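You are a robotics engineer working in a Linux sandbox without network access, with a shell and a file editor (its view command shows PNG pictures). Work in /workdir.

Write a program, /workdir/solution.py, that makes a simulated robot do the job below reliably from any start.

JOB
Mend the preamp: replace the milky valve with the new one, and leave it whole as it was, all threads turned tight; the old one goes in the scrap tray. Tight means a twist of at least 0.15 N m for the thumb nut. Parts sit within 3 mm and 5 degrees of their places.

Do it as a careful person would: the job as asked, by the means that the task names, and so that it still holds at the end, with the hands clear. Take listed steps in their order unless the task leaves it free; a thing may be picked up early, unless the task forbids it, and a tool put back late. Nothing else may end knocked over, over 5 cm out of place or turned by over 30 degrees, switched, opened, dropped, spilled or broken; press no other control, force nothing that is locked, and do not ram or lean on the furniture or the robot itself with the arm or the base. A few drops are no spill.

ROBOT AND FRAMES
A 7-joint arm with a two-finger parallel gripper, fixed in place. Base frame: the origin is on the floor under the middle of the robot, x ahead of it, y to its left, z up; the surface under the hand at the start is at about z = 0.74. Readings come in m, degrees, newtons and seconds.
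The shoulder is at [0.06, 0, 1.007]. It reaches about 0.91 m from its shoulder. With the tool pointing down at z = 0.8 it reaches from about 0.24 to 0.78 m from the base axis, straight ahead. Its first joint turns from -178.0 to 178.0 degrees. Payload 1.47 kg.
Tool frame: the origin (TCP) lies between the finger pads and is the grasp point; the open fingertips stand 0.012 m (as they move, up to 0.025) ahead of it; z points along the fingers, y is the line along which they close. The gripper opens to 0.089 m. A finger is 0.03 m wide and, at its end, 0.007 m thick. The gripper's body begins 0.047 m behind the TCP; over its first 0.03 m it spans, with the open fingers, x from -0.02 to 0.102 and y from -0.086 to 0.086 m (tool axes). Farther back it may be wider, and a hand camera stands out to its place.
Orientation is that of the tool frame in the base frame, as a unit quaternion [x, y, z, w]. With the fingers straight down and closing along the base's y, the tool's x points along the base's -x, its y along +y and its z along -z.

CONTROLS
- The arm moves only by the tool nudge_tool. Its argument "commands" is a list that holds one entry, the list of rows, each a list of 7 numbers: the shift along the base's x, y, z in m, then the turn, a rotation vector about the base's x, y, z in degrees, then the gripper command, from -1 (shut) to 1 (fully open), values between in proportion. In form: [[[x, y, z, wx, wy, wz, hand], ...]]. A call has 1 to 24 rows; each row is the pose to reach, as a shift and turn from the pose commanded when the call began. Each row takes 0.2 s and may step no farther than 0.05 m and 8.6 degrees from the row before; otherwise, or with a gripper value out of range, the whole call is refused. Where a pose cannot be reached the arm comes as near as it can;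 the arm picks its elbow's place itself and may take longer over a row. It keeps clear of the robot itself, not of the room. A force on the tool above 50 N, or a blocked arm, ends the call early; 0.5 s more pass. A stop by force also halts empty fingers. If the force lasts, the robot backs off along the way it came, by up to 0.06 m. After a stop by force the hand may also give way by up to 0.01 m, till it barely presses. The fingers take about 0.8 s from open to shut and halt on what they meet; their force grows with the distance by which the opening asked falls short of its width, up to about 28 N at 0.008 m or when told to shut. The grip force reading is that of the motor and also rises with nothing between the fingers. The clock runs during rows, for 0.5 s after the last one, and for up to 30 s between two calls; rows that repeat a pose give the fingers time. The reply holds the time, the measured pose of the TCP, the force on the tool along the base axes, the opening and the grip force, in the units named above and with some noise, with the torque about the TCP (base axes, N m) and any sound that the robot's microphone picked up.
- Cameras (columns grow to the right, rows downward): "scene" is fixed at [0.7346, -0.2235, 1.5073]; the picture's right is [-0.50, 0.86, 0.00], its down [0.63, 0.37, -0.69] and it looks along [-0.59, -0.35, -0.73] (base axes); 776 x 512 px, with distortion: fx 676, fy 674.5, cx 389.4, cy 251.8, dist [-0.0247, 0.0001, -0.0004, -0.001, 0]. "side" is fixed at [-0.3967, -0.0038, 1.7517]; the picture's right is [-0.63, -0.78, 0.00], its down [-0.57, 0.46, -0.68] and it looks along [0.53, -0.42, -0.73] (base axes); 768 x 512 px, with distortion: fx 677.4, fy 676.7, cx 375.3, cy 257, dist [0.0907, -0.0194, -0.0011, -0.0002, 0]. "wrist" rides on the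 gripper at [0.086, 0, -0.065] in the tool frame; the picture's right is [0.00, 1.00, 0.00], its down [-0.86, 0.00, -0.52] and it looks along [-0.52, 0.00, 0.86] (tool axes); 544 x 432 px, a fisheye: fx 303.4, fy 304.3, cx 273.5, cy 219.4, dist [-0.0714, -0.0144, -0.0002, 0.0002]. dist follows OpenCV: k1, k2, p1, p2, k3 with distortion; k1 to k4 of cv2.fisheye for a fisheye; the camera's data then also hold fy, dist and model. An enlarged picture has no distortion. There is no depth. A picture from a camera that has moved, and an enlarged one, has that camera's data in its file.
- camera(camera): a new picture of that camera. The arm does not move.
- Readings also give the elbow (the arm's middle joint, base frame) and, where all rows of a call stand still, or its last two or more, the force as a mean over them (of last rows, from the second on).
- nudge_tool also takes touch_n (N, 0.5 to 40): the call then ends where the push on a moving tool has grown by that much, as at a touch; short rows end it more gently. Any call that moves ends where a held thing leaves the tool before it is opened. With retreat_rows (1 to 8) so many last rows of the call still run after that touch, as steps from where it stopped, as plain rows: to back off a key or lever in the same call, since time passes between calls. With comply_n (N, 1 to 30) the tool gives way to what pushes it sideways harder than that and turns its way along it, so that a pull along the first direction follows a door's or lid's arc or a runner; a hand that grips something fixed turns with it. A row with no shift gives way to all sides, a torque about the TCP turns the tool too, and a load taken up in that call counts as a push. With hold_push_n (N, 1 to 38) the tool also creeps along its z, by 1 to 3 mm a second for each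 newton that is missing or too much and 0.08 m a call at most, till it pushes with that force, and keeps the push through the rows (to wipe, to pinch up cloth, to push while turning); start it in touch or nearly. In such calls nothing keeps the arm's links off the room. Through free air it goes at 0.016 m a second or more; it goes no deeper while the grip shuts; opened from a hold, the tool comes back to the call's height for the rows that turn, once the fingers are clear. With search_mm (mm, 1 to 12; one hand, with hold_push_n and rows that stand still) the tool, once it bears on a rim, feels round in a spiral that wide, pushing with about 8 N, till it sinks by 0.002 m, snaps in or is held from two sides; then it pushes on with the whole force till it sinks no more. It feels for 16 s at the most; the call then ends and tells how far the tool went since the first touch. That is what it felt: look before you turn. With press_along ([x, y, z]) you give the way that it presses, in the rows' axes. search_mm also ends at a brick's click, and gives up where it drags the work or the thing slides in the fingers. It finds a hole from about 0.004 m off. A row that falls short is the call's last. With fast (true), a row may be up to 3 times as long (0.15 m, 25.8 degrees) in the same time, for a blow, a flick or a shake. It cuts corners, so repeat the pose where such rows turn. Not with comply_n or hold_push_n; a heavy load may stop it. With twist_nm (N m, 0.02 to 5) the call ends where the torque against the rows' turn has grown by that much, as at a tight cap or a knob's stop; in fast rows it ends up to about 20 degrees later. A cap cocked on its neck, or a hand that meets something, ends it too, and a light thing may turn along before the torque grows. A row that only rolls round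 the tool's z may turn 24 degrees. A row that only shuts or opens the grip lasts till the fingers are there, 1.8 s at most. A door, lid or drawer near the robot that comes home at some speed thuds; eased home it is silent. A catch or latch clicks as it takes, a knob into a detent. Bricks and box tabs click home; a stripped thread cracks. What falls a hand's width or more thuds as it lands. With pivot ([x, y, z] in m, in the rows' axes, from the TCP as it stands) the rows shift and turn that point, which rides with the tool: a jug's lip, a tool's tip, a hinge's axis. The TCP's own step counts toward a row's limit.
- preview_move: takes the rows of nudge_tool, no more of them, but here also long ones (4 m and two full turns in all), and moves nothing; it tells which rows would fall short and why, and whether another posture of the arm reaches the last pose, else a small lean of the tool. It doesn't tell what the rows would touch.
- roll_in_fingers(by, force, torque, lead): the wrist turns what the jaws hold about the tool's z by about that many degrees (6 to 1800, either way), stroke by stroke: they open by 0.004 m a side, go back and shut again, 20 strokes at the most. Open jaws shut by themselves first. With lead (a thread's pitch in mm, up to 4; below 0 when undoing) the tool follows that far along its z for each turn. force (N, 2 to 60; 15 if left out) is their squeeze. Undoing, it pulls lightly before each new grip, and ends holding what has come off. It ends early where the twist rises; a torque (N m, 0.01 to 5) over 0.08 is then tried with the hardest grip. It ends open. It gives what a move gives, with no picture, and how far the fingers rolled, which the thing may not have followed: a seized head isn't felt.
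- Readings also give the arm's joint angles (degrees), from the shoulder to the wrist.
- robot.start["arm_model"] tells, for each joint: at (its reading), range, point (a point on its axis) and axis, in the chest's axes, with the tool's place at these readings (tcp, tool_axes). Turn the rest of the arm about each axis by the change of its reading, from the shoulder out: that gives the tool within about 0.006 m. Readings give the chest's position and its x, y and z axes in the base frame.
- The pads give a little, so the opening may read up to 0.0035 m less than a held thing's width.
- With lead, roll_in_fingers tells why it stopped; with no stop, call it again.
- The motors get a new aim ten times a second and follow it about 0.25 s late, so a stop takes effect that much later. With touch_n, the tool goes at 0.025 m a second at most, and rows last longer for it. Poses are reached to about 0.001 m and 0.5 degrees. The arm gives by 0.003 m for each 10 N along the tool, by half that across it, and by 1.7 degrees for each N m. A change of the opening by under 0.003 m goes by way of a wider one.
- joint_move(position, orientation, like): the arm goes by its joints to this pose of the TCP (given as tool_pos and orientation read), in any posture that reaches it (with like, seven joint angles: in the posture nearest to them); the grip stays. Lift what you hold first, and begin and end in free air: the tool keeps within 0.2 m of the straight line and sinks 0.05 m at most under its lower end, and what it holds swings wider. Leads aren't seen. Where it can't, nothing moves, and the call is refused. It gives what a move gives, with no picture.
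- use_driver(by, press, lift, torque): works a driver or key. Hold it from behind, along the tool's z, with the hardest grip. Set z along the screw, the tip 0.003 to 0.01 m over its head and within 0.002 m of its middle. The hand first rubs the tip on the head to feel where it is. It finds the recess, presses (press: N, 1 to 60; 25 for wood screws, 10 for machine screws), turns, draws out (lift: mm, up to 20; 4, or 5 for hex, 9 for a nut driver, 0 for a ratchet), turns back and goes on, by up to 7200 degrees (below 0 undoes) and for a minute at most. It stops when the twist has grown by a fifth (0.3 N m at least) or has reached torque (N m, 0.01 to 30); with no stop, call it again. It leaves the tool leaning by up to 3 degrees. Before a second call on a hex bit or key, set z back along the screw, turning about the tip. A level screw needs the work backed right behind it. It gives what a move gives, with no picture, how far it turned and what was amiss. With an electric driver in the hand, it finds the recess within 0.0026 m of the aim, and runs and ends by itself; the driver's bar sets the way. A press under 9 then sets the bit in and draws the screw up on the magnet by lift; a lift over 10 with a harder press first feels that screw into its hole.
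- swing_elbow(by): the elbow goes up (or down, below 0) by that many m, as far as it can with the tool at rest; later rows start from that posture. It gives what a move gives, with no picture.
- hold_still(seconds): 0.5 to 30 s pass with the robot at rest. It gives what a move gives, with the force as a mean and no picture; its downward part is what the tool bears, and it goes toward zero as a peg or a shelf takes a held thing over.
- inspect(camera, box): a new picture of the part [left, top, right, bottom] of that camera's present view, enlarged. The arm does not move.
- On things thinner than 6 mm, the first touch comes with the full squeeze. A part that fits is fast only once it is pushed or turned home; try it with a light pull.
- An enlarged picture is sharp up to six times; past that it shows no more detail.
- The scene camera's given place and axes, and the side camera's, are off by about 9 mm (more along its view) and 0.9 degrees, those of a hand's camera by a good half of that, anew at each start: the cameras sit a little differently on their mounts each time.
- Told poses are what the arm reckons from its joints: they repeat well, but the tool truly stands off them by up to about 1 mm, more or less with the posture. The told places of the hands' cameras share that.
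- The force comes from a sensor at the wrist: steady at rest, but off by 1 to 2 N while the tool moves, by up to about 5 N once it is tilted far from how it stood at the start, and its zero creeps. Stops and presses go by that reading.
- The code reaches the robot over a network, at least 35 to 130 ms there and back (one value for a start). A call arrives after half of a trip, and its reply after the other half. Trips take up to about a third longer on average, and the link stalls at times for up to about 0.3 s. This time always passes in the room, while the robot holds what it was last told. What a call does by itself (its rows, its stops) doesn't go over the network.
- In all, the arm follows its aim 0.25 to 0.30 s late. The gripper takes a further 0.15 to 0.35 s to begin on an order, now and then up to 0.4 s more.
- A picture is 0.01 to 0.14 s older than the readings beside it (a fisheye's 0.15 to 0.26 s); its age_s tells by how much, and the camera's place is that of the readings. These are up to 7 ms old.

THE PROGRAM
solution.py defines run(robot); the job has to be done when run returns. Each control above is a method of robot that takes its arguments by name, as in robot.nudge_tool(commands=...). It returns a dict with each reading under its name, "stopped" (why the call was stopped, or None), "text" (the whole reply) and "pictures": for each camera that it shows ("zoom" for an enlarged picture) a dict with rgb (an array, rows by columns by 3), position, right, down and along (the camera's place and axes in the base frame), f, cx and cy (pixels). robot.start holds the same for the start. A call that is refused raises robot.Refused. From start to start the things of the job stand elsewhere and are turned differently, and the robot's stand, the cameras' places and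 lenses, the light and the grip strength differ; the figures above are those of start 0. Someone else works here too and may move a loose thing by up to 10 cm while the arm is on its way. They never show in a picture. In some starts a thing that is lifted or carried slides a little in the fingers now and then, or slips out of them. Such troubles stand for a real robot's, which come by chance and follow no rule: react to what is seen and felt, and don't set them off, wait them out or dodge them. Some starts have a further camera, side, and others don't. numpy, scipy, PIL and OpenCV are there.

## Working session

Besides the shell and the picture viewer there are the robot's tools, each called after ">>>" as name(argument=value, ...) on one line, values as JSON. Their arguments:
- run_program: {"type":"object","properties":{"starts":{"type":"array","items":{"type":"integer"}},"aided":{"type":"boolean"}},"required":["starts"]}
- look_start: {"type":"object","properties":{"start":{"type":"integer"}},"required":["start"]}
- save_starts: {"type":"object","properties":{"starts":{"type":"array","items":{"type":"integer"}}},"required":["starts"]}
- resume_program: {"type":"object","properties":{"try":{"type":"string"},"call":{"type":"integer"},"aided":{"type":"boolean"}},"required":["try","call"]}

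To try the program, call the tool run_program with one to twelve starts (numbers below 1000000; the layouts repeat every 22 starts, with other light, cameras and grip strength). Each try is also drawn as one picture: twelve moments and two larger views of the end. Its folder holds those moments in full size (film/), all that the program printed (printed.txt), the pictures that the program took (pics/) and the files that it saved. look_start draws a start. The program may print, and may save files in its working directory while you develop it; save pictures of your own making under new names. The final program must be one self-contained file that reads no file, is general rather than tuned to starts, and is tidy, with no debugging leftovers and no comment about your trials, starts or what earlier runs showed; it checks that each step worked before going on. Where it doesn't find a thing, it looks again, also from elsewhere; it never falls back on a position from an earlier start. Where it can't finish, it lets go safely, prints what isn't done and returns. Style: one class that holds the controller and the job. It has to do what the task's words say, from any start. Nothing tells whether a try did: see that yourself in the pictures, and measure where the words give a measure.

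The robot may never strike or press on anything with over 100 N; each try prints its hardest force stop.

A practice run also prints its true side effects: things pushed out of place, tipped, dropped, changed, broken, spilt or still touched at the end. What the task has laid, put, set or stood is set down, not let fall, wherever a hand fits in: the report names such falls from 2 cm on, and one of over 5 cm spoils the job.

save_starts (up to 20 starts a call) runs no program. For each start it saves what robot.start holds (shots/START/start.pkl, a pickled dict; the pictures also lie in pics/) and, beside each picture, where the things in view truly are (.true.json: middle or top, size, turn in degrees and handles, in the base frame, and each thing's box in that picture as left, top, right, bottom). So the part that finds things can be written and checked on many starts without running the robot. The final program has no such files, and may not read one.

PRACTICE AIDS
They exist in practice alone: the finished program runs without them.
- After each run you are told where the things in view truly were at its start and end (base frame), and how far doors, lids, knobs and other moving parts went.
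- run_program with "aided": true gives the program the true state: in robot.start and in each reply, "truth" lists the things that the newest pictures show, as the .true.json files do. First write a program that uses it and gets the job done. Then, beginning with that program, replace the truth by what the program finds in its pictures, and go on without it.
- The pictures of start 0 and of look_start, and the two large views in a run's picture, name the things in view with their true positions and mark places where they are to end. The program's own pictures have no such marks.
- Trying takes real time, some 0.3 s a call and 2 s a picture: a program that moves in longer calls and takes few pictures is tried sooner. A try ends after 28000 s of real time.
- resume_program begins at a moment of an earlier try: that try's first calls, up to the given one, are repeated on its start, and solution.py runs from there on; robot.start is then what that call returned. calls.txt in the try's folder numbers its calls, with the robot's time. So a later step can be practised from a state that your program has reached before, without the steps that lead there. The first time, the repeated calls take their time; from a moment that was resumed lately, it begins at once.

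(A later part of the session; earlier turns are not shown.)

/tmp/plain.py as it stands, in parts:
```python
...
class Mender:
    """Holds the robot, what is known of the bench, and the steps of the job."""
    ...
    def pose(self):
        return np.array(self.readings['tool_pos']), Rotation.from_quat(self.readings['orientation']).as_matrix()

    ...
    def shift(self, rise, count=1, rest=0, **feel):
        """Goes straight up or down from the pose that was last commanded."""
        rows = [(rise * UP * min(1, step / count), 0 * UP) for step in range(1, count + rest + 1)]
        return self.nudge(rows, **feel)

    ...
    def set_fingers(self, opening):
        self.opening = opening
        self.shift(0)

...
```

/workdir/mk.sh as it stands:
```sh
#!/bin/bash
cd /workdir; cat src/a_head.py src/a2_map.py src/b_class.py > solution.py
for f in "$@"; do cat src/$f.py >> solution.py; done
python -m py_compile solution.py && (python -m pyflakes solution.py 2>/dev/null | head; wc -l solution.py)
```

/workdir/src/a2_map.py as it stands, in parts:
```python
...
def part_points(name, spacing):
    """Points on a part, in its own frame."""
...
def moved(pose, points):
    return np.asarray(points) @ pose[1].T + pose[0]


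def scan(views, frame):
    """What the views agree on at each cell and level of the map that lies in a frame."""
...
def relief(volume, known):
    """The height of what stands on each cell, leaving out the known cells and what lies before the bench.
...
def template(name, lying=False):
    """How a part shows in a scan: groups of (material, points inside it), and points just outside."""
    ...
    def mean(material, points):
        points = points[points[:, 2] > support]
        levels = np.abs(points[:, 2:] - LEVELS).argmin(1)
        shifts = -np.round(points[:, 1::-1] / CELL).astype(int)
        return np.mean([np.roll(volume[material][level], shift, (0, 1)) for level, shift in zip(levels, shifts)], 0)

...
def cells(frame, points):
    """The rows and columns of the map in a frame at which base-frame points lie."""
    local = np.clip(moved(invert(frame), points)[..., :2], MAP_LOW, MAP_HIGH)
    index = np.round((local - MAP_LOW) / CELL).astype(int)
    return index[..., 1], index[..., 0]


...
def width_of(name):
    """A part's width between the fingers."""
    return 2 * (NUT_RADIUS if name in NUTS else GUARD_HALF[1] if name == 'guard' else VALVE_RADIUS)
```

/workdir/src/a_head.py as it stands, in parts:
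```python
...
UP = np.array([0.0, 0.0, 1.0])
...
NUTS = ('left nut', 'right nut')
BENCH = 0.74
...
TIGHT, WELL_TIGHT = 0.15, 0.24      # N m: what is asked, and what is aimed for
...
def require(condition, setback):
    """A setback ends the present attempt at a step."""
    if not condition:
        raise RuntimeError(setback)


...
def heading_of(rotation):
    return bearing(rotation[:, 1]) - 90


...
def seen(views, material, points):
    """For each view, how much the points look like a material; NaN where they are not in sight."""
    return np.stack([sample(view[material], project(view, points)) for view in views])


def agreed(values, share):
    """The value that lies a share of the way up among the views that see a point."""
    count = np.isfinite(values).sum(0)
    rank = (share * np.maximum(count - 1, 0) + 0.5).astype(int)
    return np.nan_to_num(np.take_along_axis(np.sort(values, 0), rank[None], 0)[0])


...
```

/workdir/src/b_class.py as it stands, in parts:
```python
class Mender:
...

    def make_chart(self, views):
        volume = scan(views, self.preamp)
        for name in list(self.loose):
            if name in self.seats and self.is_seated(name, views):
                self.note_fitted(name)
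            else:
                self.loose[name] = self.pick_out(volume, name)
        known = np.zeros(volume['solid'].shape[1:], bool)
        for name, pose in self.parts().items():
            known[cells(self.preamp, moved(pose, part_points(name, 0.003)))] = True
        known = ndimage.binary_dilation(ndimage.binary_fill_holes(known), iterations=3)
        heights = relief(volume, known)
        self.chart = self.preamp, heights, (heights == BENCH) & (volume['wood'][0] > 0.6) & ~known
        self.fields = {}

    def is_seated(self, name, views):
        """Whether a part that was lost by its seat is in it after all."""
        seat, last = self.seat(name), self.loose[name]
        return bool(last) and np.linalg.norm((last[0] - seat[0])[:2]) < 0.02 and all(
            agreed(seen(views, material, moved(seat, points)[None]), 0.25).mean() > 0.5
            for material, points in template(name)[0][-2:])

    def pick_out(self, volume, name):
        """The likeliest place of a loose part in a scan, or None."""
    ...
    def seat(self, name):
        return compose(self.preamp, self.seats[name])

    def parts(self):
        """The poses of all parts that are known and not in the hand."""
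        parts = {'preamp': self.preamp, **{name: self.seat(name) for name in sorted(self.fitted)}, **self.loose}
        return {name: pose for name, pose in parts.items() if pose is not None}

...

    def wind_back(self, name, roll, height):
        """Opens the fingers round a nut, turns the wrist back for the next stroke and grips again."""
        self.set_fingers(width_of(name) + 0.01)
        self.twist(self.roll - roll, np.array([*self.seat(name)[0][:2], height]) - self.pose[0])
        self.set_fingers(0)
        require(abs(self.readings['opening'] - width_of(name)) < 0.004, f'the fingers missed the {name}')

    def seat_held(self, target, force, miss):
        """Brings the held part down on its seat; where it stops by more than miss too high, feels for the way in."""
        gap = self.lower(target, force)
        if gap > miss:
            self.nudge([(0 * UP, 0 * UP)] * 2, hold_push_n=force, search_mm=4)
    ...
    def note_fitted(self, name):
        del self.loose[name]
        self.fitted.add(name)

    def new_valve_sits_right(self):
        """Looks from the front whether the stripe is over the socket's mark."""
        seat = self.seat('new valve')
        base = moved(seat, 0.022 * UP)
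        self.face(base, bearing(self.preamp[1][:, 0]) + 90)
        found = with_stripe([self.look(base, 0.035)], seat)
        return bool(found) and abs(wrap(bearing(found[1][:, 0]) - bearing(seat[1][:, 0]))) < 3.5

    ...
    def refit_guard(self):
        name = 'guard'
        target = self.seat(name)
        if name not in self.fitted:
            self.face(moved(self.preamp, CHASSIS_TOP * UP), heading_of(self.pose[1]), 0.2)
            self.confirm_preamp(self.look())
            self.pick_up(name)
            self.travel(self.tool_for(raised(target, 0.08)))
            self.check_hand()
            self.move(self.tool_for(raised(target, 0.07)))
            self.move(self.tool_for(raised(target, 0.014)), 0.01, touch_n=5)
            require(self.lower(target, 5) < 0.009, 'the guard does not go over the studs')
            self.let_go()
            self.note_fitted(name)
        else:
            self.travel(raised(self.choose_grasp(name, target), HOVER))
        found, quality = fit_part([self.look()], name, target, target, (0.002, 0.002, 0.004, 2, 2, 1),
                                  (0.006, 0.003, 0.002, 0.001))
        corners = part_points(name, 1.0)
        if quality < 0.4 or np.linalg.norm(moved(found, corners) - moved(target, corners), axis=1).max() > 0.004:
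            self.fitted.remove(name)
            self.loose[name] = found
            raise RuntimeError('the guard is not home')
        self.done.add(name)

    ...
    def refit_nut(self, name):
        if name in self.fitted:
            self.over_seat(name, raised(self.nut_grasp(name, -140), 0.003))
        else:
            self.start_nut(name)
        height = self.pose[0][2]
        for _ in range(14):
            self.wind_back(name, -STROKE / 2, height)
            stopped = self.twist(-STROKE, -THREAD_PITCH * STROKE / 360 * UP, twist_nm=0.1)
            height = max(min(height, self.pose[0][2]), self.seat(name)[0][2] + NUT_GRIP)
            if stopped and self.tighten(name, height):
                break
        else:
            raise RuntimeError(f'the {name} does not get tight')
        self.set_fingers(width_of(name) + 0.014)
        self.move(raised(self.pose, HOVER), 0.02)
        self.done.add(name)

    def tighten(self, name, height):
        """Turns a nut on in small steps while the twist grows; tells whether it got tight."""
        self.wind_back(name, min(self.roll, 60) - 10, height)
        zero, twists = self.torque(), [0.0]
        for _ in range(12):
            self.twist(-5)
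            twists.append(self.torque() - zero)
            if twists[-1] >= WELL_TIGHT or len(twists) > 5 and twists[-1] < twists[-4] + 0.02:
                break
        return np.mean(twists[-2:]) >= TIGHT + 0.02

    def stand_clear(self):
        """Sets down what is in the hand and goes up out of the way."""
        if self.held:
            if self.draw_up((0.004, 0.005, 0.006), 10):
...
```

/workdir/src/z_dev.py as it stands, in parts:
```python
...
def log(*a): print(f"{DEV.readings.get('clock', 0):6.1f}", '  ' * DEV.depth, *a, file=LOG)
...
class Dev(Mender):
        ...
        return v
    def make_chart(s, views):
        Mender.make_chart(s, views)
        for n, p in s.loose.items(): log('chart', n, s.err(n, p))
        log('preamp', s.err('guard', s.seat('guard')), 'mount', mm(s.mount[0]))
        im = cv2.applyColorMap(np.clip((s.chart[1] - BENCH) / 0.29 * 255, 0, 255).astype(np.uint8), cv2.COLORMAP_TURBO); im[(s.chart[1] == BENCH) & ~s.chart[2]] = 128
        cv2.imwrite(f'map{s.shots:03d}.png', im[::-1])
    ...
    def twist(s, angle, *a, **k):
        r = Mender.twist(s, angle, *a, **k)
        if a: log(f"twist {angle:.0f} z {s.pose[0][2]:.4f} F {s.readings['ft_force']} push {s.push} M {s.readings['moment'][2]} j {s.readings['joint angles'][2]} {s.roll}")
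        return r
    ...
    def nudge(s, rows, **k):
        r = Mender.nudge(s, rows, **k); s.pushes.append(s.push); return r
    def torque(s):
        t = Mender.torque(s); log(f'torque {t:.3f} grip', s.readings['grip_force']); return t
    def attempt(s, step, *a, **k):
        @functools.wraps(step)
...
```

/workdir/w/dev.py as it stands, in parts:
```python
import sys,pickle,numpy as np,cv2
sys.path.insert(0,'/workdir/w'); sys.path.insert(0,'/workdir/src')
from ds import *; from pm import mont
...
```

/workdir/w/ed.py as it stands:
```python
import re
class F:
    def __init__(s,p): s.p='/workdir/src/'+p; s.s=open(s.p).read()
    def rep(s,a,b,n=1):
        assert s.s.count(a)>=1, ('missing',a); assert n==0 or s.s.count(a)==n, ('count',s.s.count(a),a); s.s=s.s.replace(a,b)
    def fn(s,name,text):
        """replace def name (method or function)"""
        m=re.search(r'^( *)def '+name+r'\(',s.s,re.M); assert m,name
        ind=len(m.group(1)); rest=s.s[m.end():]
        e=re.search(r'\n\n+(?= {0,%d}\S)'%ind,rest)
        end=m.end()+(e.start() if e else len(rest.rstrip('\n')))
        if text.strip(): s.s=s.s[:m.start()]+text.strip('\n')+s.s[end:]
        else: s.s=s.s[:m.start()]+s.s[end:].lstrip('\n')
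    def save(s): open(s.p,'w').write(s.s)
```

View /workdir/runs/016_start0/film.png

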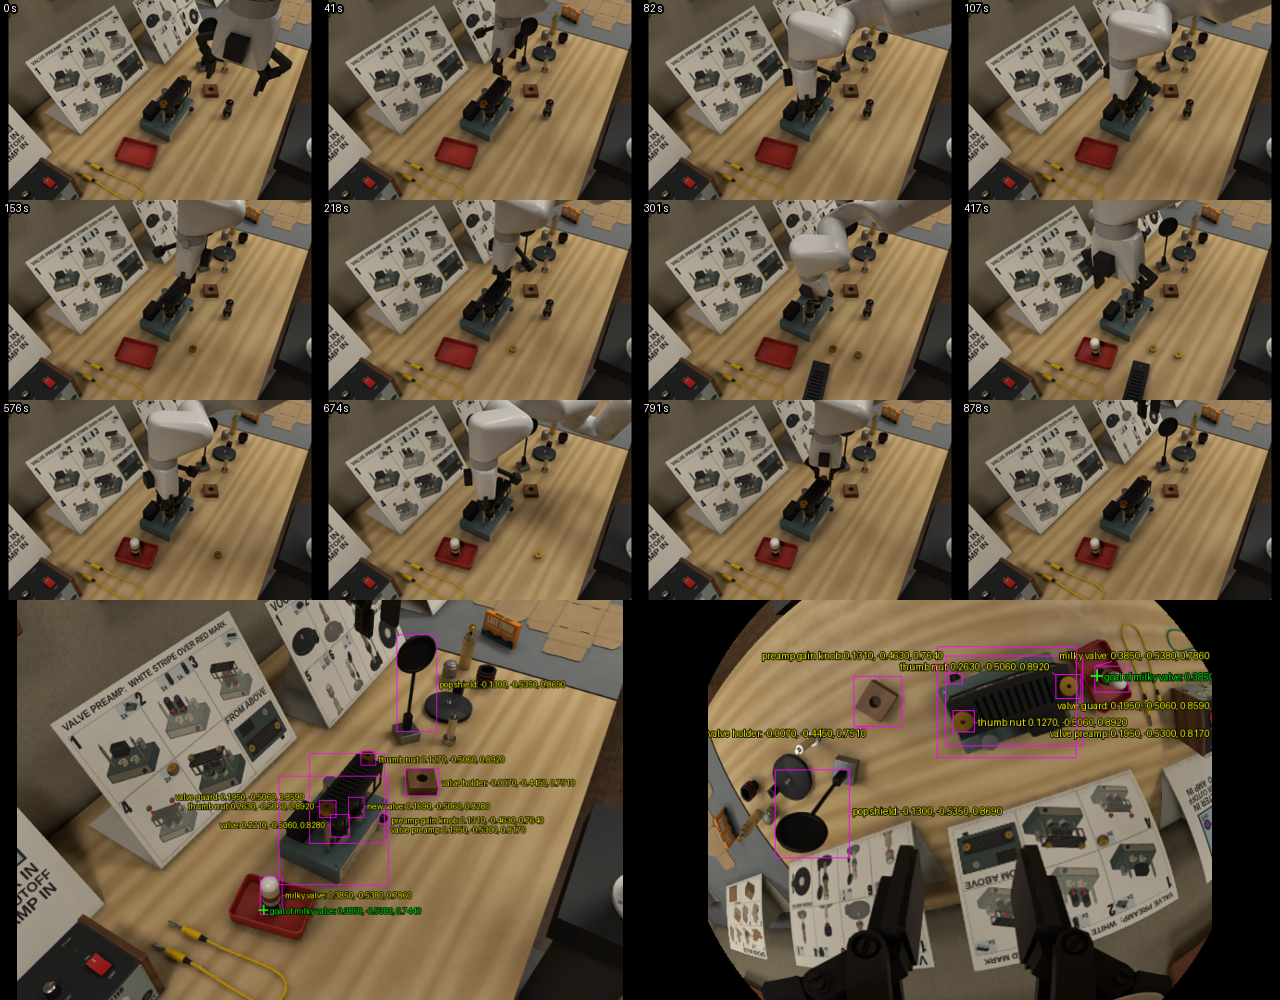

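```bash
cd /workdir; sed -n '1,3p;346,354p' runs/016_start0/calls.txt; cat > src/x_tight.py <<'E'

import pickle
LOG = open('log.txt', 'w', buffering=1)
def run(robot):
    m = Mender.__new__(Mender); m.robot = robot; m.readings = robot.start; m.opening = 0; m.held = None; m.sounds = []
    def nut():
        t = robot.camera(camera='scene')['truth']
        c = [x for x in t if x['name'] == 'thumb nut']
        if not c:
            t = robot.camera(camera='wrist')['truth']; c = [x for x in t if x['name'] == 'thumb nut']
        c = min(c, key=lambda x: np.linalg.norm(x['centre'] - m.pose[0]))
        g = [x['yaw'] for x in t if x['name'] == 'valve guard']
        return c['yaw'], c['centre'][2], g
    def note(s):
        first = m.readings['moment'][2]; v = []
        for _ in range(3): m.shift(0); v.append(m.readings['moment'][2])
        print(s, f'hand {heading_of(m.pose[1]):.1f} M {first} {v} F {m.readings["ft_force"]} nut', nut(), file=LOG)
    print(robot.start['text'], file=LOG)
    note('start')
    m.twist(-180); note('pre')
    for k in range(22):
        m.twist(-4); note('step')
    for k in range(3):
        st = m.nudge([(0 * UP, -2.0 * s * UP) for s in range(1, 11)], twist_nm=0.3); print(m.readings['stopped'], file=LOG); note('slow')
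    m.set_fingers(0.034); note('open')
    m.twist(60)
    for tq in (0.2, 0.3):
        m.readings = robot.roll_in_fingers(by=90, torque=tq, lead=0.8); print(m.readings['text'], file=LOG); m.opening = m.readings['opening']; note('roll')
E
./mk.sh x_tight
```

```text
1 1.0 s nudge_tool
2 2.2 s joint_move
3 3.0 s nudge_tool
346 582.4 s nudge_tool
347 586.6 s nudge_tool
348 587.9 s nudge_tool
349 591.3 s nudge_tool
350 592.5 s nudge_tool
351 595.4 s nudge_tool
352 596.6 s nudge_tool
353 597.6 s nudge_tool
354 598.9 s nudge_tool
1530 solution.py
```

```bash
cd /workdir; sed -i 's/m.twist(-180)/m.twist(-216)/; s/range(22)/range(20)/' src/x_tight.py; ./mk.sh x_tight
```

```text
1530 solution.py
```

>>> resume_program(try="016_start0", call=350, aided=true)

```text
start 0: the program ran to its end; ended at 711 s after 140 calls; force stops 0; side effects: none; picture: runs/017_start0/film.png
truly, at the start (base frame, m): valve guard middle [0.195, -0.506, 0.859], turned -180.0 degrees; thumb nut middle [0.263, -0.506, 0.892], turned -180.0 degrees; thumb nut middle [0.127, -0.506, 0.892], turned -180.0 degrees; valve middle [0.221, -0.506, 0.828], turned -180.0 degrees; new valve middle [0.077, -0.345, 0.782], turned 108.0 degrees; milky valve middle [0.169, -0.506, 0.828], turned -180.0 degrees; scrap tray top [0.385, -0.537, 0.744], turned -167.0 degrees
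truly, at the end (base frame, m): valve guard middle [0.195, -0.506, 0.859], turned 180.0 degrees; thumb nut middle [0.263, -0.506, 0.892], turned 30.0 degrees; thumb nut middle [0.254, -0.305, 0.748], turned -83.0 degrees; valve middle [0.221, -0.506, 0.828], turned -180.0 degrees; new valve middle [0.169, -0.506, 0.828], turned -178.0 degrees; milky valve middle [0.385, -0.538, 0.786], turned 178.0 degrees; scrap tray top [0.385, -0.538, 0.744], turned -167.0 degrees; valve preamp middle [0.195, -0.53, 0.817], turned -180.0 degrees; preamp gain knob middle [0.131, -0.463, 0.764], turned to -140.0 degrees (shut -140.0, open 140.0); scrap tray middle [0.385, -0.538, 0.754], turned -167.0 degrees; yellow synth lead middle [0.501, -0.515, 0.743]; yellow synth plug middle [0.488, -0.633, 0.747], turned -176.0 degrees; valve holder middle [-0.007, -0.445, 0.751], turned -149.0 degrees; yellow synth plug middle [0.53, -0.631, 0.747], turned -176.0 degrees; leaflet middle [0.205, -0.843, 0.873], turned 178.0 degrees; red power switch middle [0.622, -0.641, 0.856], turned to -14.0 degrees (shut -14.0, open 14.0)
truly, parts that move: preamp gain knob turns from -140 (shut) to 140 (open) degrees: -140 at the start, -140 to -140 on the way, -140 at the end; red power switch turns from -14 (shut) to 14 (open) degrees: -14 at the start, -14 to -14 on the way, -14 at the end; desktop synth cutoff knob turns from -140 (shut) to 140 (open) degrees: 75 at the start, 75 to 75 on the way, 75 at the end; desktop synth volume knob turns from -140 (shut) to 140 (open) degrees: -60 at the start, -60 to -60 on the way, -60 at the end
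```

```bash
cd /workdir; cut -c1-260 runs/017_start0/log.txt
```

```text
clock: 592.7
tool_pos: [0.263, -0.5063, 0.9124]
orientation: [0.584, 0.812, 0.001, 0.003]
ft_force: [0.8, 0.0, 0.6]
mean force: [0.46, -0.02, 0.32]
moment: [0.01, -0.05, 0.01]
opening: 0.0236
grip_force: 28.1
joint angles: [50.6, -66.0, -86.2, 99.3, -65.7, 89.3, -138.0]
elbow: [-0.0692, -0.2389, 1.129]
joints allow a turn about the tool's z of: [340.0, -40.0]
chest position: [-0.0001, -0.0001, 1.0071]
chest axes: [[1.0, 0.0, 0.0], [0.0, 1.0, 0.0], [0.0, 0.0, 1.0]]
start hand -71.4 M 0.01 [0.02, 0.01, 0.01] F [1.6, 0.2, 0.4] nut (-72.0, 0.892, [180.0])
pre hand 72.8 M 0.03 [0.03, 0.03, 0.02] F [-0.1, 3.6, 1.1] nut (73.0, 0.892, [180.0])
step hand 68.6 M 0.05 [0.0, 0.04, 0.02] F [-0.6, 4.0, 1.2] nut (68.0, 0.892, [180.0])
step hand 64.4 M 0.09 [0.02, 0.03, 0.01] F [-0.8, 3.8, 1.1] nut (64.0, 0.892, [180.0])
step hand 60.5 M 0.1 [0.04, 0.05, 0.03] F [-0.5, 3.5, 1.0] nut (61.0, 0.892, [180.0])
step hand 56.7 M 0.08 [0.01, 0.06, 0.03] F [3.4, 1.1, 0.5] nut (57.0, 0.892, [180.0])
step hand 52.6 M 0.16 [0.05, 0.03, 0.03] F [0.7, 3.1, 1.1] nut (53.0, 0.892, [180.0])
step hand 49.0 M 0.22 [0.06, 0.04, 0.07] F [2.3, 1.9, 0.2] nut (49.0, 0.892, [180.0])
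step hand 44.9 M 0.22 [0.13, 0.09, 0.06] F [1.4, 2.1, 0.6] nut (46.0, 0.892, [180.0])
step hand 41.0 M 0.3 [0.14, 0.09, 0.08] F [3.2, 0.8, 0.2] nut (42.0, 0.892, [180.0])
step hand 36.8 M 0.3 [0.15, 0.11, 0.1] F [0.9, 3.4, 1.7] nut (39.0, 0.892, [180.0])
step hand 32.9 M 0.31 [0.19, 0.16, 0.13] F [3.6, -0.2, 0.3] nut (36.0, 0.892, [180.0])
step hand 28.7 M 0.3 [0.16, 0.13, 0.13] F [2.1, 0.2, 0.6] nut (34.0, 0.892, [180.0])
step hand 24.8 M 0.27 [0.16, 0.12, 0.09] F [-2.3, 0.0, 1.1] nut (34.0, 0.892, [180.0])
step hand 20.8 M 0.25 [0.18, 0.12, 0.11] F [1.9, 0.8, 0.2] nut (33.0, 0.892, [180.0])
step hand 16.8 M 0.19 [0.15, 0.07, 0.08] F [-2.2, 0.0, 0.5] nut (33.0, 0.892, [180.0])
step hand 12.9 M 0.16 [0.11, 0.08, 0.09] F [2.6, -0.6, 0.5] nut (33.0, 0.892, [180.0])
step hand 8.8 M 0.1 [0.06, 0.04, 0.04] F [0.1, -1.2, 0.3] nut (33.0, 0.892, [180.0])
step hand 4.9 M 0.08 [0.06, 0.0, -0.04] F [1.8, -0.7, 0.4] nut (33.0, 0.892, [180.0])
step hand 0.7 M -0.02 [-0.06, -0.07, -0.09] F [0.7, -1.0, 0.0] nut (33.0, 0.892, [180.0])
step hand -3.1 M 0.24 [0.07, 0.06, 0.11] F [0.5, -1.6, -3.7] nut (33.0, 0.892, [180.0])
step hand -7.0 M 0.37 [0.18, 0.12, 0.17] F [1.4, -1.2, -3.0] nut (31.0, 0.892, [180.0])
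stopped in row 2: the torque grew by the amount asked; the commanded pose is now the measured one
slow hand -7.3 M -0.16 [-0.06, 0.04, -0.04] F [-0.7, 0.8, 3.4] nut (30.0, 0.892, [180.0])
stopped in row 3: the torque grew by the amount asked; the commanded pose is now the measured one
slow hand -8.1 M -0.09 [-0.07, -0.01, 0.06] F [0.1, -0.5, 0.3] nut (30.0, 0.892, [180.0])
stopped in row 2: the torque grew by the amount asked; the commanded pose is now the measured one
slow hand -8.5 M -0.04 [-0.04, -0.01, 0.06] F [0.0, 0.8, 0.6] nut (30.0, 0.892, [180.0])
open hand -8.5 M 0.0 [0.01, 0.0, 0.01] F [-0.3, -0.1, 0.0] nut (30.0, 0.892, [180.0])
clock: 694.7
tool_pos: [0.2632, -0.5056, 0.9105]
orientation: [-0.253, 0.967, 0.0, 0.0]
ft_force: [-0.3, -0.1, 0.6]
mean force: [-0.22, -0.21, 0.37]
moment: [0.03, -0.05, 0.0]
opening: 0.0376
grip_force: 0.0
joint angles: [58.7, -32.7, -116.0, 102.9, -32.3, 65.2, 104.2]
elbow: [0.008, -0.176, 1.241]
chest position: [-0.0001, -0.0001, 1.0071]
chest axes: [[1.0, 0.0, 0.0], [0.0, 1.0, 0.0], [0.0, 0.0, 1.0]]
fingers rolled: 21.0
strokes: 2
stopped: the twist at the wrist rose to the torque asked for
roll hand 29.3 M 0.0 [0.0, 0.0, 0.0] F [-0.2, 0.0, 0.4] nut (30.0, 0.892, [180.0])
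clock: 708.7
tool_pos: [0.2623, -0.5061, 0.9103]
orientation: [-0.234, 0.972, 0.0, 0.0]
ft_force: [-0.3, 0.0, 0.4]
mean force: [-0.07, 0.05, 0.4]
moment: [0.01, -0.03, -0.01]
opening: 0.036
grip_force: 0.0
joint angles: [58.8, -32.6, -116.3, 102.9, -32.1, 65.2, 106.2]
elbow: [0.008, -0.176, 1.241]
chest position: [-0.0001, -0.0001, 1.0071]
chest axes: [[1.0, 0.0, 0.0], [0.0, 1.0, 0.0], [0.0, 0.0, 1.0]]
fingers rolled: 1.0
strokes: 2
stopped: the twist at the wrist rose to the torque asked for
roll hand 27.1 M -0.01 [0.0, 0.0, 0.01] F [-0.2, -0.1, 0.3] nut (30.0, 0.892, [180.0])
```

```bash
cd /workdir; cat > /tmp/e3.py <<'E'
import sys; sys.path.insert(0,'/workdir/w')
from ed import F
b=F('b_class.py')
b.fn('torque','')
b.fn('wind_back','''
    def wind_back(self, name, roll, height):
        """Opens the fingers round a nut, turns the wrist back and grips again; returns the idle twist reading."""
        self.set_fingers(width_of(name) + 0.01)
        idle = self.readings['moment'][2]
        self.twist(self.roll - roll, np.array([*self.seat(name)[0][:2], height]) - self.pose[0])
        idle = (idle + self.readings['moment'][2]) / 2
        self.set_fingers(0)
        require(abs(self.readings['opening'] - width_of(name)) < 0.004, f'the fingers missed the {name}')
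        return idle
''')
b.fn('tighten','''
    def tighten(self, name, height):
        """Turns a nut on in small steps, with a new grip where the fingers slip; returns the twist that it took."""
        most = 0.0
        for _ in range(3):
            idle, twists = self.wind_back(name, min(self.roll - 7, 80), height), [0.0]
            while len(twists) < 15 and max(twists) - 0.08 < twists[-1] < WELL_TIGHT:
                self.twist(-4)
                twists.append(self.readings['moment'][2] - idle)
            most = max(most, *twists)
            if not 0.08 < most < WELL_TIGHT:
                break
        return most
''')
b.rep("if stopped and self.tighten(name, height):","if stopped and self.tighten(name, height) >= TIGHT + 0.04:")
b.fn('make_chart','''
    def make_chart(self, views):
        volume = scan(views, self.preamp)
        for name in NUTS:
            if name in self.fitted - self.done and not self.is_seated(name, views):
                self.note_loose(name, self.seat(name))
        for name, last in list(self.loose.items()):
            by_seat = last and name in self.seats and np.linalg.norm((last[0] - self.seat(name)[0])[:2]) < 0.02
            if by_seat and self.is_seated(name, views):
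                self.note_fitted(name)
            else:
                self.loose[name] = self.pick_out(volume, name)
        known = np.zeros(volume['solid'].shape[1:], bool)
        for name, pose in self.parts().items():
            known[cells(self.preamp, moved(pose, part_points(name, 0.003)))] = True
        known = ndimage.binary_dilation(ndimage.binary_fill_holes(known), iterations=3)
        heights = relief(volume, known)
        self.chart = self.preamp, heights, (heights == BENCH) & (volume['wood'][0] > 0.6) & ~known
        self.fields = {}
''')
b.fn('is_seated','''
    def is_seated(self, name, views):
        """Whether a part shows in its seat."""
        return all(agreed(seen(views, material, moved(self.seat(name), points)[None]), 0.4).mean() > 0.5
                   for material, points in template(name)[0][-2:])
''')
b.rep("""    def new_valve_sits_right(self):""","""    def note_loose(self, name, pose):
        self.fitted.remove(name)
        self.loose[name] = pose

    def new_valve_sits_right(self):""")
b.rep("""            self.fitted.remove(name)
            self.loose[name] = found
""","""            self.note_loose(name, found)
""")
b.save()
z=F('z_dev.py')
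z.rep("""    def torque(s):
        t = Mender.torque(s); log(f'torque {t:.3f} grip', s.readings['grip_force']); return t
""","""    def tighten(s, name, h):
        s.moments = []; t = Mender.tighten(s, name, h); log(f'tighten {t:.3f} grip', s.readings['grip_force'], s.moments); return t
    moments = []
""")
z.rep("""        r = Mender.twist(s, angle, *a, **k)
""","""        r = Mender.twist(s, angle, *a, **k); s.moments.append(s.readings['moment'][2])
""")
z.save()
E
python /tmp/e3.py; ./mk.sh z_dev; cat > w/sum.sh <<'E'
#!/bin/bash
# summary of a batch: sum.sh 018
for d in $(ls -d /workdir/runs/$1_start* | sort -V); do echo "## $(basename $d) $(tail -2 $d/printed.txt | tr '\n' ' ' | cut -c1-150)"; grep -E 'SETBACK|tighten |search_mm|Traceback|crack|thud|left the|shatter' $d/log.txt | sed -e "s/RuntimeError//; s/'require'//" | cut -c1-${2:-210}; done
E
chmod +x w/sum.sh
```

```text
1604 solution.py
```

>>> run_program(starts=[1,2,4,6,9,10,11,17,18,21], aided=true)

```text
start 1: the program ran to its end; ended at 874 s after 525 calls; force stops 0; side effects: none; picture: runs/018_start1/film.png
truly, at the start (base frame, m): valve guard middle [0.566, -0.291, 0.859], turned -135.0 degrees; thumb nut middle [0.614, -0.243, 0.892], turned -135.0 degrees; thumb nut middle [0.518, -0.339, 0.892], turned -135.0 degrees; valve middle [0.585, -0.272, 0.828], turned -135.0 degrees; new valve middle [0.43, -0.33, 0.755], turned 158.0 degrees; milky valve middle [0.548, -0.309, 0.828], turned -135.0 degrees; scrap tray top [0.716, -0.174, 0.744], turned -162.0 degrees; pop shield middle [0.357, -0.541, 0.869], turned -85.0 degrees; valve holder middle [0.431, -0.234, 0.751], turned -112.0 degrees; preamp gain knob middle [0.491, -0.306, 0.764], turned to -140.0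 degrees (shut -140.0, open 140.0); valve preamp middle [0.583, -0.308, 0.817], turned -135.0 degrees; stand stem middle [0.272, -0.499, 0.78], turned -135.0 degrees; shield holder middle [0.357, -0.541, 0.752], turned -85.0 degrees
truly, at the end (base frame, m): valve guard middle [0.567, -0.291, 0.859], turned -135.0 degrees; thumb nut middle [0.614, -0.242, 0.892], turned 105.0 degrees; thumb nut middle [0.518, -0.339, 0.892], turned 27.0 degrees; valve middle [0.585, -0.272, 0.828], turned -135.0 degrees; new valve middle [0.548, -0.309, 0.828], turned -138.0 degrees; milky valve middle [0.717, -0.171, 0.786], turned -105.0 degrees; scrap tray top [0.716, -0.174, 0.744], turned -162.0 degrees; pop shield middle [0.357, -0.541, 0.869], turned -85.0 degrees; valve preamp middle [0.583, -0.308, 0.817], turned -135.0 degrees; preamp gain knob middle [0.491, -0.306, 0.764], turned to -140.0 degrees (shut -140.0, open 140.0); valve holder middle [0.431, -0.234, 0.751], turned -112.0 degrees
truly, parts that move: preamp gain knob turns from -140 (shut) to 140 (open) degrees: -140 at the start, -140 to -140 on the way, -140 at the end; red power switch turns from -14 (shut) to 14 (open) degrees: -14 at the start, -14 to -14 on the way, -14 at the end; desktop synth cutoff knob turns from -140 (shut) to 140 (open) degrees: 75 at the start, 75 to 75 on the way, 75 at the end; desktop synth volume knob turns from -140 (shut) to 140 (open) degrees: -60 at the start, -60 to -60 on the way, -60 at the end
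Setback: the guard does not go over the studs.
The preamp is mended.
clock 874.3 real 1276 looks 84

start 2: the program ran to its end; ended at 922 s after 623 calls; force stops 0; side effects: none; picture: runs/018_start2/film.png
truly, at the start (base frame, m): valve guard middle [0.566, -0.291, 0.859], turned -135.0 degrees; thumb nut middle [0.614, -0.243, 0.892], turned -135.0 degrees; thumb nut middle [0.518, -0.339, 0.892], turned -135.0 degrees; valve middle [0.585, -0.272, 0.828], turned -135.0 degrees; new valve middle [0.384, -0.203, 0.782], turned 132.0 degrees; milky valve middle [0.548, -0.309, 0.828], turned -135.0 degrees; scrap tray top [0.672, -0.127, 0.744], turned -125.0 degrees; scrap tray middle [0.672, -0.127, 0.754], turned -125.0 degrees
truly, at the end (base frame, m): valve guard middle [0.51, 0.02, 0.764], turned -150.0 degrees; thumb nut middle [0.523, -0.079, 0.748], turned -83.0 degrees; thumb nut middle [0.282, -0.347, 0.748], turned -108.0 degrees; valve middle [0.584, -0.272, 0.828], turned -135.0 degrees; new valve middle [0.547, -0.309, 0.828], turned -125.0 degrees; milky valve middle [0.671, -0.128, 0.786], turned -135.0 degrees; scrap tray top [0.672, -0.127, 0.744], turned -125.0 degrees; valve preamp middle [0.583, -0.308, 0.817], turned -135.0 degrees; pop shield middle [0.357, -0.541, 0.869], turned -85.0 degrees; preamp gain knob middle [0.49, -0.305, 0.764], turned to -140.0 degrees (shut -140.0, open 140.0); valve holder middle [0.411, -0.411, 0.751], turned -145.0 degrees
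truly, parts that move: red power switch turns from -14 (shut) to 14 (open) degrees: -14 at the start, -14 to -14 on the way, -14 at the end; preamp gain knob turns from -140 (shut) to 140 (open) degrees: -140 at the start, -140 to -140 on the way, -140 at the end; desktop synth cutoff knob turns from -140 (shut) to 140 (open) degrees: 75 at the start, 75 to 75 on the way, 75 at the end; desktop synth volume knob turns from -140 (shut) to 140 (open) degrees: -60 at the start, -60 to -60 on the way, -60 at the end
Setback: the stripe of the new valve is not over the mark.
Setback: the stripe of the new valve is not over the mark.
Setback: the stripe of the new valve is not over the mark.
Setback: the stripe of the new valve is not over the mark.
Not done: fit the new valve; refit the guard; refit and tighten the left nut; refit and tighten the right nut.
clock 922.5 real 1221 looks 122

start 4: the program ran to its end; ended at 629 s after 360 calls; force stops 0; side effects: none; picture: runs/018_start4/film.png
truly, at the start (base frame, m): valve guard middle [0.556, 0.145, 0.859], turned -90.0 degrees; thumb nut middle [0.556, 0.213, 0.892], turned -90.0 degrees; thumb nut middle [0.556, 0.077, 0.892], turned -90.0 degrees; valve middle [0.556, 0.171, 0.828], turned -90.0 degrees; new valve middle [0.425, 0.303, 0.782], turned 48.0 degrees; milky valve middle [0.556, 0.119, 0.828], turned -90.0 degrees; scrap tray top [0.675, 0.328, 0.744], turned -97.0 degrees; pop shield middle [0.585, -0.18, 0.869], turned -40.0 degrees; preamp gain knob middle [0.513, 0.081, 0.764], turned to -140.0 degrees (shut -140.0, open 140.0); stand stem middle [0.495, -0.21, 0.78], turned -90.0 degrees; shield holder middle [0.585, -0.18, 0.752], turned -40.0 degrees; valve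 preamp middle [0.58, 0.145, 0.817], turned -90.0 degrees; valve holder middle [0.654, -0.053, 0.751], turned -72.0 degrees
truly, at the end (base frame, m): valve guard middle [0.556, 0.145, 0.859], turned -90.0 degrees; thumb nut middle [0.555, 0.213, 0.892], turned -1.0 degrees; thumb nut middle [0.555, 0.077, 0.892], turned 76.0 degrees; valve middle [0.555, 0.171, 0.828], turned -90.0 degrees; new valve middle [0.555, 0.119, 0.828], turned -86.0 degrees; milky valve middle [0.674, 0.327, 0.786], turned 62.0 degrees; scrap tray top [0.676, 0.328, 0.744], turned -97.0 degrees; pop shield middle [0.585, -0.18, 0.869], turned -40.0 degrees; valve preamp middle [0.579, 0.145, 0.817], turned -90.0 degrees; preamp gain knob middle [0.513, 0.081, 0.764], turned to -140.0 degrees (shut -140.0, open 140.0); valve holder middle [0.654, -0.053, 0.751], turned -72.0 degrees
truly, parts that move: preamp gain knob turns from -140 (shut) to 140 (open) degrees: -140 at the start, -140 to -140 on the way, -140 at the end; red power switch turns from -14 (shut) to 14 (open) degrees: -14 at the start, -14 to -14 on the way, -14 at the end; desktop synth cutoff knob turns from -140 (shut) to 140 (open) degrees: 75 at the start, 75 to 75 on the way, 75 at the end; desktop synth volume knob turns from -140 (shut) to 140 (open) degrees: -60 at the start, -60 to -60 on the way, -60 at the end
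The preamp is mended.
clock 629.4 real 919 looks 48

start 6: the program ran to its end; ended at 383 s after 232 calls; force stops 0; side effects: valve new is still touched; picture: runs/018_start6/film.png
truly, at the start (base frame, m): valve guard middle [0.602, -0.326, 0.859], turned -135.0 degrees; thumb nut middle [0.65, -0.278, 0.892], turned -135.0 degrees; thumb nut middle [0.554, -0.374, 0.892], turned -135.0 degrees; valve middle [0.62, -0.308, 0.828], turned -135.0 degrees; new valve middle [0.298, -0.354, 0.755], turned -104.0 degrees; milky valve middle [0.583, -0.344, 0.828], turned -135.0 degrees; scrap tray top [0.739, -0.216, 0.744], turned -137.0 degrees; pop shield middle [0.392, -0.576, 0.869], turned -85.0 degrees; stand stem middle [0.308, -0.534, 0.78], turned -135.0 degrees
truly, at the end (base frame, m): valve guard middle [0.475, -0.114, 0.764], turned -135.0 degrees; thumb nut middle [0.574, -0.154, 0.748], turned -76.0 degrees; thumb nut middle [0.446, -0.255, 0.748], turned -73.0 degrees; valve middle [0.62, -0.308, 0.828], turned -135.0 degrees; new valve middle [0.519, -0.17, 0.955], turned -114.0 degrees; milky valve middle [0.74, -0.217, 0.786], turned -90.0 degrees; scrap tray top [0.739, -0.216, 0.744], turned -137.0 degrees; preamp gain knob middle [0.526, -0.341, 0.764], turned to -140.0 degrees (shut -140.0, open 140.0); valve preamp middle [0.619, -0.343, 0.817], turned -135.0 degrees; scrap tray middle [0.739, -0.216, 0.754], turned -137.0 degrees; valve holder middle [0.395, -0.371, 0.751], turned -100.0 degrees; yellow synth lead middle [0.825, -0.116, 0.743]; pop shield middle [0.392, -0.576, 0.869], turned -85.0 degrees; yellow synth plug middle [0.899, -0.209, 0.747], turned -131.0 degrees
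truly, parts that move: preamp gain knob turns from -140 (shut) to 140 (open) degrees: -140 at the start, -140 to -140 on the way, -140 at the end; red power switch turns from -14 (shut) to 14 (open) degrees: -14 at the start, -14 to -14 on the way, -14 at the end; desktop synth cutoff knob turns from -140 (shut) to 140 (open) degrees: 75 at the start, 75 to 75 on the way, 75 at the end
Setback: the arm fell short.
Setback: the arm fell short.
Setback: the arm fell short.
Setback: the arm fell short.
Setback: the arm fell short.
Setback: the arm fell short.
Not done: fit the new valve; refit the guard; refit and tighten the left nut; refit and tighten the right nut.
clock 382.7 real 543 looks 31

start 9: the program ran to its end; ended at 680 s after 402 calls; force stops 0; side effects: none; picture: runs/018_start9/film.png
truly, at the start (base frame, m): valve guard middle [0.538, 0.39, 0.859], turned -45.0 degrees; thumb nut middle [0.49, 0.438, 0.892], turned -45.0 degrees; thumb nut middle [0.586, 0.342, 0.892], turned -45.0 degrees; valve middle [0.52, 0.408, 0.828], turned -45.0 degrees; new valve middle [0.649, 0.277, 0.782], turned 76.0 degrees; milky valve middle [0.556, 0.371, 0.828], turned -45.0 degrees; scrap tray top [0.434, 0.578, 0.744], turned -59.0 degrees; preamp gain knob middle [0.553, 0.314, 0.764], turned to -140.0 degrees (shut -140.0, open 140.0); valve preamp middle [0.555, 0.407, 0.817], turned -45.0 degrees; valve holder middle [0.551, 0.253, 0.751], turned -49.0 degrees
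truly, at the end (base frame, m): valve guard middle [0.538, 0.39, 0.859], turned -45.0 degrees; thumb nut middle [0.49, 0.438, 0.892], turned -173.0 degrees; thumb nut middle [0.586, 0.341, 0.892], turned 156.0 degrees; valve middle [0.52, 0.408, 0.828], turned -45.0 degrees; new valve middle [0.556, 0.371, 0.828], turned -45.0 degrees; milky valve middle [0.437, 0.577, 0.786], turned -46.0 degrees; scrap tray top [0.434, 0.578, 0.744], turned -59.0 degrees; pop shield middle [0.788, 0.18, 0.869], turned 5.0 degrees; preamp gain knob middle [0.553, 0.314, 0.764], turned to -140.0 degrees (shut -140.0, open 140.0); valve preamp middle [0.555, 0.406, 0.817], turned -45.0 degrees; valve holder middle [0.551, 0.253, 0.751], turned -49.0 degrees
truly, parts that move: preamp gain knob turns from -140 (shut) to 140 (open) degrees: -140 at the start, -140 to -140 on the way, -140 at the end; red power switch turns from -14 (shut) to 14 (open) degrees: -14 at the start, -14 to -14 on the way, -14 at the end; desktop synth cutoff knob turns from -140 (shut) to 140 (open) degrees: 75 at the start, 75 to 75 on the way, 75 at the end; desktop synth volume knob turns from -140 (shut) to 140 (open) degrees: -60 at the start, -60 to -60 on the way, -60 at the end
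The preamp is mended.
clock 679.6 real 976 looks 53

start 10: the program ran to its end; ended at 671 s after 394 calls; force stops 0; side effects: none; picture: runs/018_start10/film.png
truly, at the start (base frame, m): valve guard middle [0.566, -0.291, 0.859], turned -135.0 degrees; thumb nut middle [0.614, -0.243, 0.892], turned -135.0 degrees; thumb nut middle [0.518, -0.339, 0.892], turned -135.0 degrees; valve middle [0.585, -0.272, 0.828], turned -135.0 degrees; new valve middle [0.668, -0.443, 0.782], turned -96.0 degrees; milky valve middle [0.548, -0.309, 0.828], turned -135.0 degrees; scrap tray top [0.745, -0.171, 0.744], turned -133.0 degrees; preamp gain knob middle [0.491, -0.306, 0.764], turned to -140.0 degrees (shut -140.0, open 140.0); valve preamp middle [0.583, -0.308, 0.817], turned -135.0 degrees; valve holder middle [0.431, -0.413, 0.751], turned -118.0 degrees; pop shield middle [0.357, -0.541, 0.869], turned -85.0 degrees; scrap tray middle [0.745, -0.171, 0.754], turned -133.0 degrees
truly, at the end (base frame, m): valve guard middle [0.567, -0.291, 0.859], turned -135.0 degrees; thumb nut middle [0.614, -0.243, 0.892], turned -75.0 degrees; thumb nut middle [0.518, -0.339, 0.892], turned 76.0 degrees; valve middle [0.585, -0.272, 0.828], turned -135.0 degrees; new valve middle [0.548, -0.309, 0.828], turned -132.0 degrees; milky valve middle [0.744, -0.169, 0.786], turned 46.0 degrees; scrap tray top [0.745, -0.171, 0.744], turned -133.0 degrees; pop shield middle [0.357, -0.541, 0.869], turned -85.0 degrees; valve preamp middle [0.583, -0.308, 0.817], turned -135.0 degrees; preamp gain knob middle [0.491, -0.306, 0.764], turned to -140.0 degrees (shut -140.0, open 140.0); valve holder middle [0.431, -0.413, 0.751], turned -118.0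 degrees
truly, parts that move: preamp gain knob turns from -140 (shut) to 140 (open) degrees: -140 at the start, -140 to -140 on the way, -140 at the end; red power switch turns from -14 (shut) to 14 (open) degrees: -14 at the start, -14 to -14 on the way, -14 at the end; desktop synth cutoff knob turns from -140 (shut) to 140 (open) degrees: 75 at the start, 75 to 75 on the way, 75 at the end
The preamp is mended.
clock 671.2 real 1014 looks 55

start 11: the program ran to its end; ended at 498 s after 300 calls; force stops 0; side effects: none; picture: runs/018_start11/film.png
truly, at the start (base frame, m): valve guard middle [0.531, -0.397, 0.859], turned -135.0 degrees; thumb nut middle [0.579, -0.349, 0.892], turned -135.0 degrees; thumb nut middle [0.483, -0.445, 0.892], turned -135.0 degrees; valve middle [0.549, -0.378, 0.828], turned -135.0 degrees; new valve middle [0.365, -0.575, 0.782], turned -67.0 degrees; milky valve middle [0.513, -0.415, 0.828], turned -135.0 degrees; scrap tray top [0.609, -0.229, 0.744], turned -130.0 degrees; pop shield middle [0.322, -0.647, 0.869], turned -85.0 degrees; stand stem middle [0.237, -0.605, 0.78], turned -135.0 degrees; valve holder middle [0.346, -0.415, 0.751], turned -146.0 degrees
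truly, at the end (base frame, m): valve guard middle [0.376, -0.186, 0.764], turned -135.0 degrees; thumb nut middle [0.447, -0.255, 0.748], turned -77.0 degrees; thumb nut middle [0.391, -0.312, 0.748], turned -104.0 degrees; valve middle [0.549, -0.378, 0.828], turned -135.0 degrees; new valve middle [0.449, -0.566, 0.758], turned -42.0 degrees; milky valve middle [0.608, -0.23, 0.786], turned -135.0 degrees; scrap tray top [0.609, -0.229, 0.744], turned -130.0 degrees; pop shield middle [0.322, -0.647, 0.869], turned -85.0 degrees; preamp gain knob middle [0.455, -0.412, 0.764], turned to -140.0 degrees (shut -140.0, open 140.0); valve preamp middle [0.548, -0.414, 0.817], turned -135.0 degrees; shield holder middle [0.322, -0.647, 0.752], turned -85.0 degrees; valve holder middle [0.346, -0.414, 0.751], turned -146.0 degrees; leaflet middle [0.736, -0.587, 0.873], turned -121.0 degrees; stand stem middle [0.237, -0.605, 0.78], turned -135.0 degrees
truly, parts that move: preamp gain knob turns from -140 (shut) to 140 (open) degrees: -140 at the start, -140 to -140 on the way, -140 at the end; red power switch turns from -14 (shut) to 14 (open) degrees: -14 at the start, -14 to -14 on the way, -14 at the end; desktop synth cutoff knob turns from -140 (shut) to 140 (open) degrees: 75 at the start, 75 to 75 on the way, 75 at the end; desktop synth volume knob turns from -140 (shut) to 140 (open) degrees: -60 at the start, -60 to -60 on the way, -60 at the end
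Setback: the new valve slipped out of the fingers.
Setback: there is no room to put the new valve down.
Setback: there is no room to put the new valve down.
Setback: there is no room to put the new valve down.
Setback: there is no room to put the new valve down.
Setback: the new valve slipped out of the fingers.
Not done: fit the new valve; refit the guard; refit and tighten the left nut; refit and tighten the right nut.
clock 497.7 real 707 looks 51

start 17: the program ran to its end; ended at 482 s after 290 calls; force stops 0; side effects: none; picture: runs/018_start17/film.png
truly, at the start (base frame, m): valve guard middle [0.248, -0.609, 0.859], turned -135.0 degrees; thumb nut middle [0.296, -0.561, 0.892], turned -135.0 degrees; thumb nut middle [0.2, -0.657, 0.892], turned -135.0 degrees; valve middle [0.267, -0.59, 0.828], turned -135.0 degrees; new valve middle [0.045, -0.647, 0.782], turned 118.0 degrees; milky valve middle [0.23, -0.627, 0.828], turned -135.0 degrees; scrap tray top [0.391, -0.516, 0.744], turned -124.0 degrees
truly, at the end (base frame, m): valve guard middle [0.135, -0.383, 0.764], turned -150.0 degrees; thumb nut middle [0.22, -0.438, 0.748], turned -73.0 degrees; thumb nut middle [0.133, -0.497, 0.748], turned -85.0 degrees; valve middle [0.267, -0.59, 0.828], turned -135.0 degrees; new valve middle [0.045, -0.647, 0.782], turned 118.0 degrees; milky valve middle [0.361, -0.492, 0.768], turned 157.0 degrees; scrap tray top [0.391, -0.514, 0.744], turned -125.0 degrees; valve preamp middle [0.265, -0.626, 0.817], turned -135.0 degrees; scrap tray middle [0.391, -0.514, 0.754], turned -125.0 degrees; preamp gain knob middle [0.173, -0.624, 0.764], turned to -140.0 degrees (shut -140.0, open 140.0)
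truly, parts that move: preamp gain knob turns from -140 (shut) to 140 (open) degrees: -140 at the start, -140 to -140 on the way, -140 at the end; red power switch turns from -14 (shut) to 14 (open) degrees: -14 at the start, -14 to -14 on the way, -14 at the end; desktop synth cutoff knob turns from -140 (shut) to 140 (open) degrees: 75 at the start, 75 to 75 on the way, 75 at the end; desktop synth volume knob turns from -140 (shut) to 140 (open) degrees: -60 at the start, -60 to -60 on the way, -60 at the end
Setback: the old valve is not where it was thought to be.
Setback: the old valve is not where it was thought to be.
Setback: the old valve is not where it was thought to be.
Setback: the tray is not where it was thought to be.
Not done: put the milky valve in the scrap tray; fit the new valve; refit the guard; refit and tighten the left nut; refit and tighten the right nut.
clock 481.9 real 696 looks 61

start 18: the program ran to its end; ended at 494 s after 307 calls; force stops 0; side effects: none; picture: runs/018_start18/film.png
truly, at the start (base frame, m): valve guard middle [0.496, -0.432, 0.859], turned -135.0 degrees; thumb nut middle [0.544, -0.384, 0.892], turned -135.0 degrees; thumb nut middle [0.447, -0.48, 0.892], turned -135.0 degrees; valve middle [0.514, -0.414, 0.828], turned -135.0 degrees; new valve middle [0.464, -0.583, 0.782], turned -31.0 degrees; milky valve middle [0.477, -0.451, 0.828], turned -135.0 degrees; scrap tray top [0.605, -0.26, 0.744], turned -126.0 degrees; scrap tray middle [0.605, -0.26, 0.754], turned -126.0 degrees
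truly, at the end (base frame, m): valve guard middle [0.254, -0.305, 0.764], turned -150.0 degrees; thumb nut middle [0.41, -0.291, 0.748], turned -68.0 degrees; thumb nut middle [0.326, -0.375, 0.748], turned -71.0 degrees; valve middle [0.514, -0.414, 0.828], turned -135.0 degrees; new valve middle [0.464, -0.583, 0.782], turned -31.0 degrees; milky valve middle [0.611, -0.246, 0.771], turned -98.0 degrees; scrap tray top [0.606, -0.259, 0.744], turned -126.0 degrees; pop shield middle [0.286, -0.682, 0.869], turned -85.0 degrees; preamp gain knob middle [0.42, -0.447, 0.764], turned to -140.0 degrees (shut -140.0, open 140.0); valve preamp middle [0.513, -0.449, 0.817], turned -135.0 degrees; valve holder middle [0.372, -0.527, 0.751], turned -165.0 degrees
truly, parts that move: red power switch turns from -14 (shut) to 14 (open) degrees: -14 at the start, -14 to -14 on the way, -14 at the end; desktop synth cutoff knob turns from -140 (shut) to 140 (open) degrees: 75 at the start, 75 to 75 on the way, 75 at the end; preamp gain knob turns from -140 (shut) to 140 (open) degrees: -140 at the start, -140 to -140 on the way, -140 at the end; desktop synth volume knob turns from -140 (shut) to 140 (open) degrees: -60 at the start, -60 to -60 on the way, -60 at the end
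Setback: the old valve is not where it was thought to be.
Setback: the old valve is not where it was thought to be.
Setback: the old valve is not where it was thought to be.
Setback: the old valve is not where it was thought to be.
Not done: put the milky valve in the scrap tray; fit the new valve; refit the guard; refit and tighten the left nut; refit and tighten the right nut.
clock 494.0 real 696 looks 67

start 21: the program ran to its end; ended at 645 s after 377 calls; force stops 0; side effects: none; picture: runs/018_start21/film.png
truly, at the start (base frame, m): valve guard middle [0.531, -0.326, 0.859], turned -135.0 degrees; thumb nut middle [0.579, -0.278, 0.892], turned -135.0 degrees; thumb nut middle [0.483, -0.374, 0.892], turned -135.0 degrees; valve middle [0.549, -0.308, 0.828], turned -135.0 degrees; new valve middle [0.45, -0.242, 0.782], turned -110.0 degrees; milky valve middle [0.513, -0.344, 0.828], turned -135.0 degrees; scrap tray top [0.648, -0.19, 0.744], turned -122.0 degrees
truly, at the end (base frame, m): valve guard middle [0.531, -0.327, 0.859], turned -135.0 degrees; thumb nut middle [0.579, -0.278, 0.892], turned -49.0 degrees; thumb nut middle [0.483, -0.374, 0.892], turned 52.0 degrees; valve middle [0.549, -0.308, 0.828], turned -135.0 degrees; new valve middle [0.513, -0.344, 0.828], turned -132.0 degrees; milky valve middle [0.646, -0.192, 0.786], turned -90.0 degrees; scrap tray top [0.648, -0.19, 0.744], turned -122.0 degrees; pop shield middle [0.322, -0.576, 0.869], turned -85.0 degrees; valve preamp middle [0.548, -0.343, 0.817], turned -135.0 degrees; preamp gain knob middle [0.455, -0.341, 0.764], turned to -140.0 degrees (shut -140.0, open 140.0); valve holder middle [0.441, -0.465, 0.751], turned -162.0 degrees
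truly, parts that move: red power switch turns from -14 (shut) to 14 (open) degrees: -14 at the start, -14 to -14 on the way, -14 at the end; preamp gain knob turns from -140 (shut) to 140 (open) degrees: -140 at the start, -140 to -140 on the way, -140 at the end; desktop synth cutoff knob turns from -140 (shut) to 140 (open) degrees: 75 at the start, 75 to 75 on the way, 75 at the end; desktop synth volume knob turns from -140 (shut) to 140 (open) degrees: -60 at the start, -60 to -60 on the way, -60 at the end
The preamp is mended.
clock 644.5 real 934 looks 48
```

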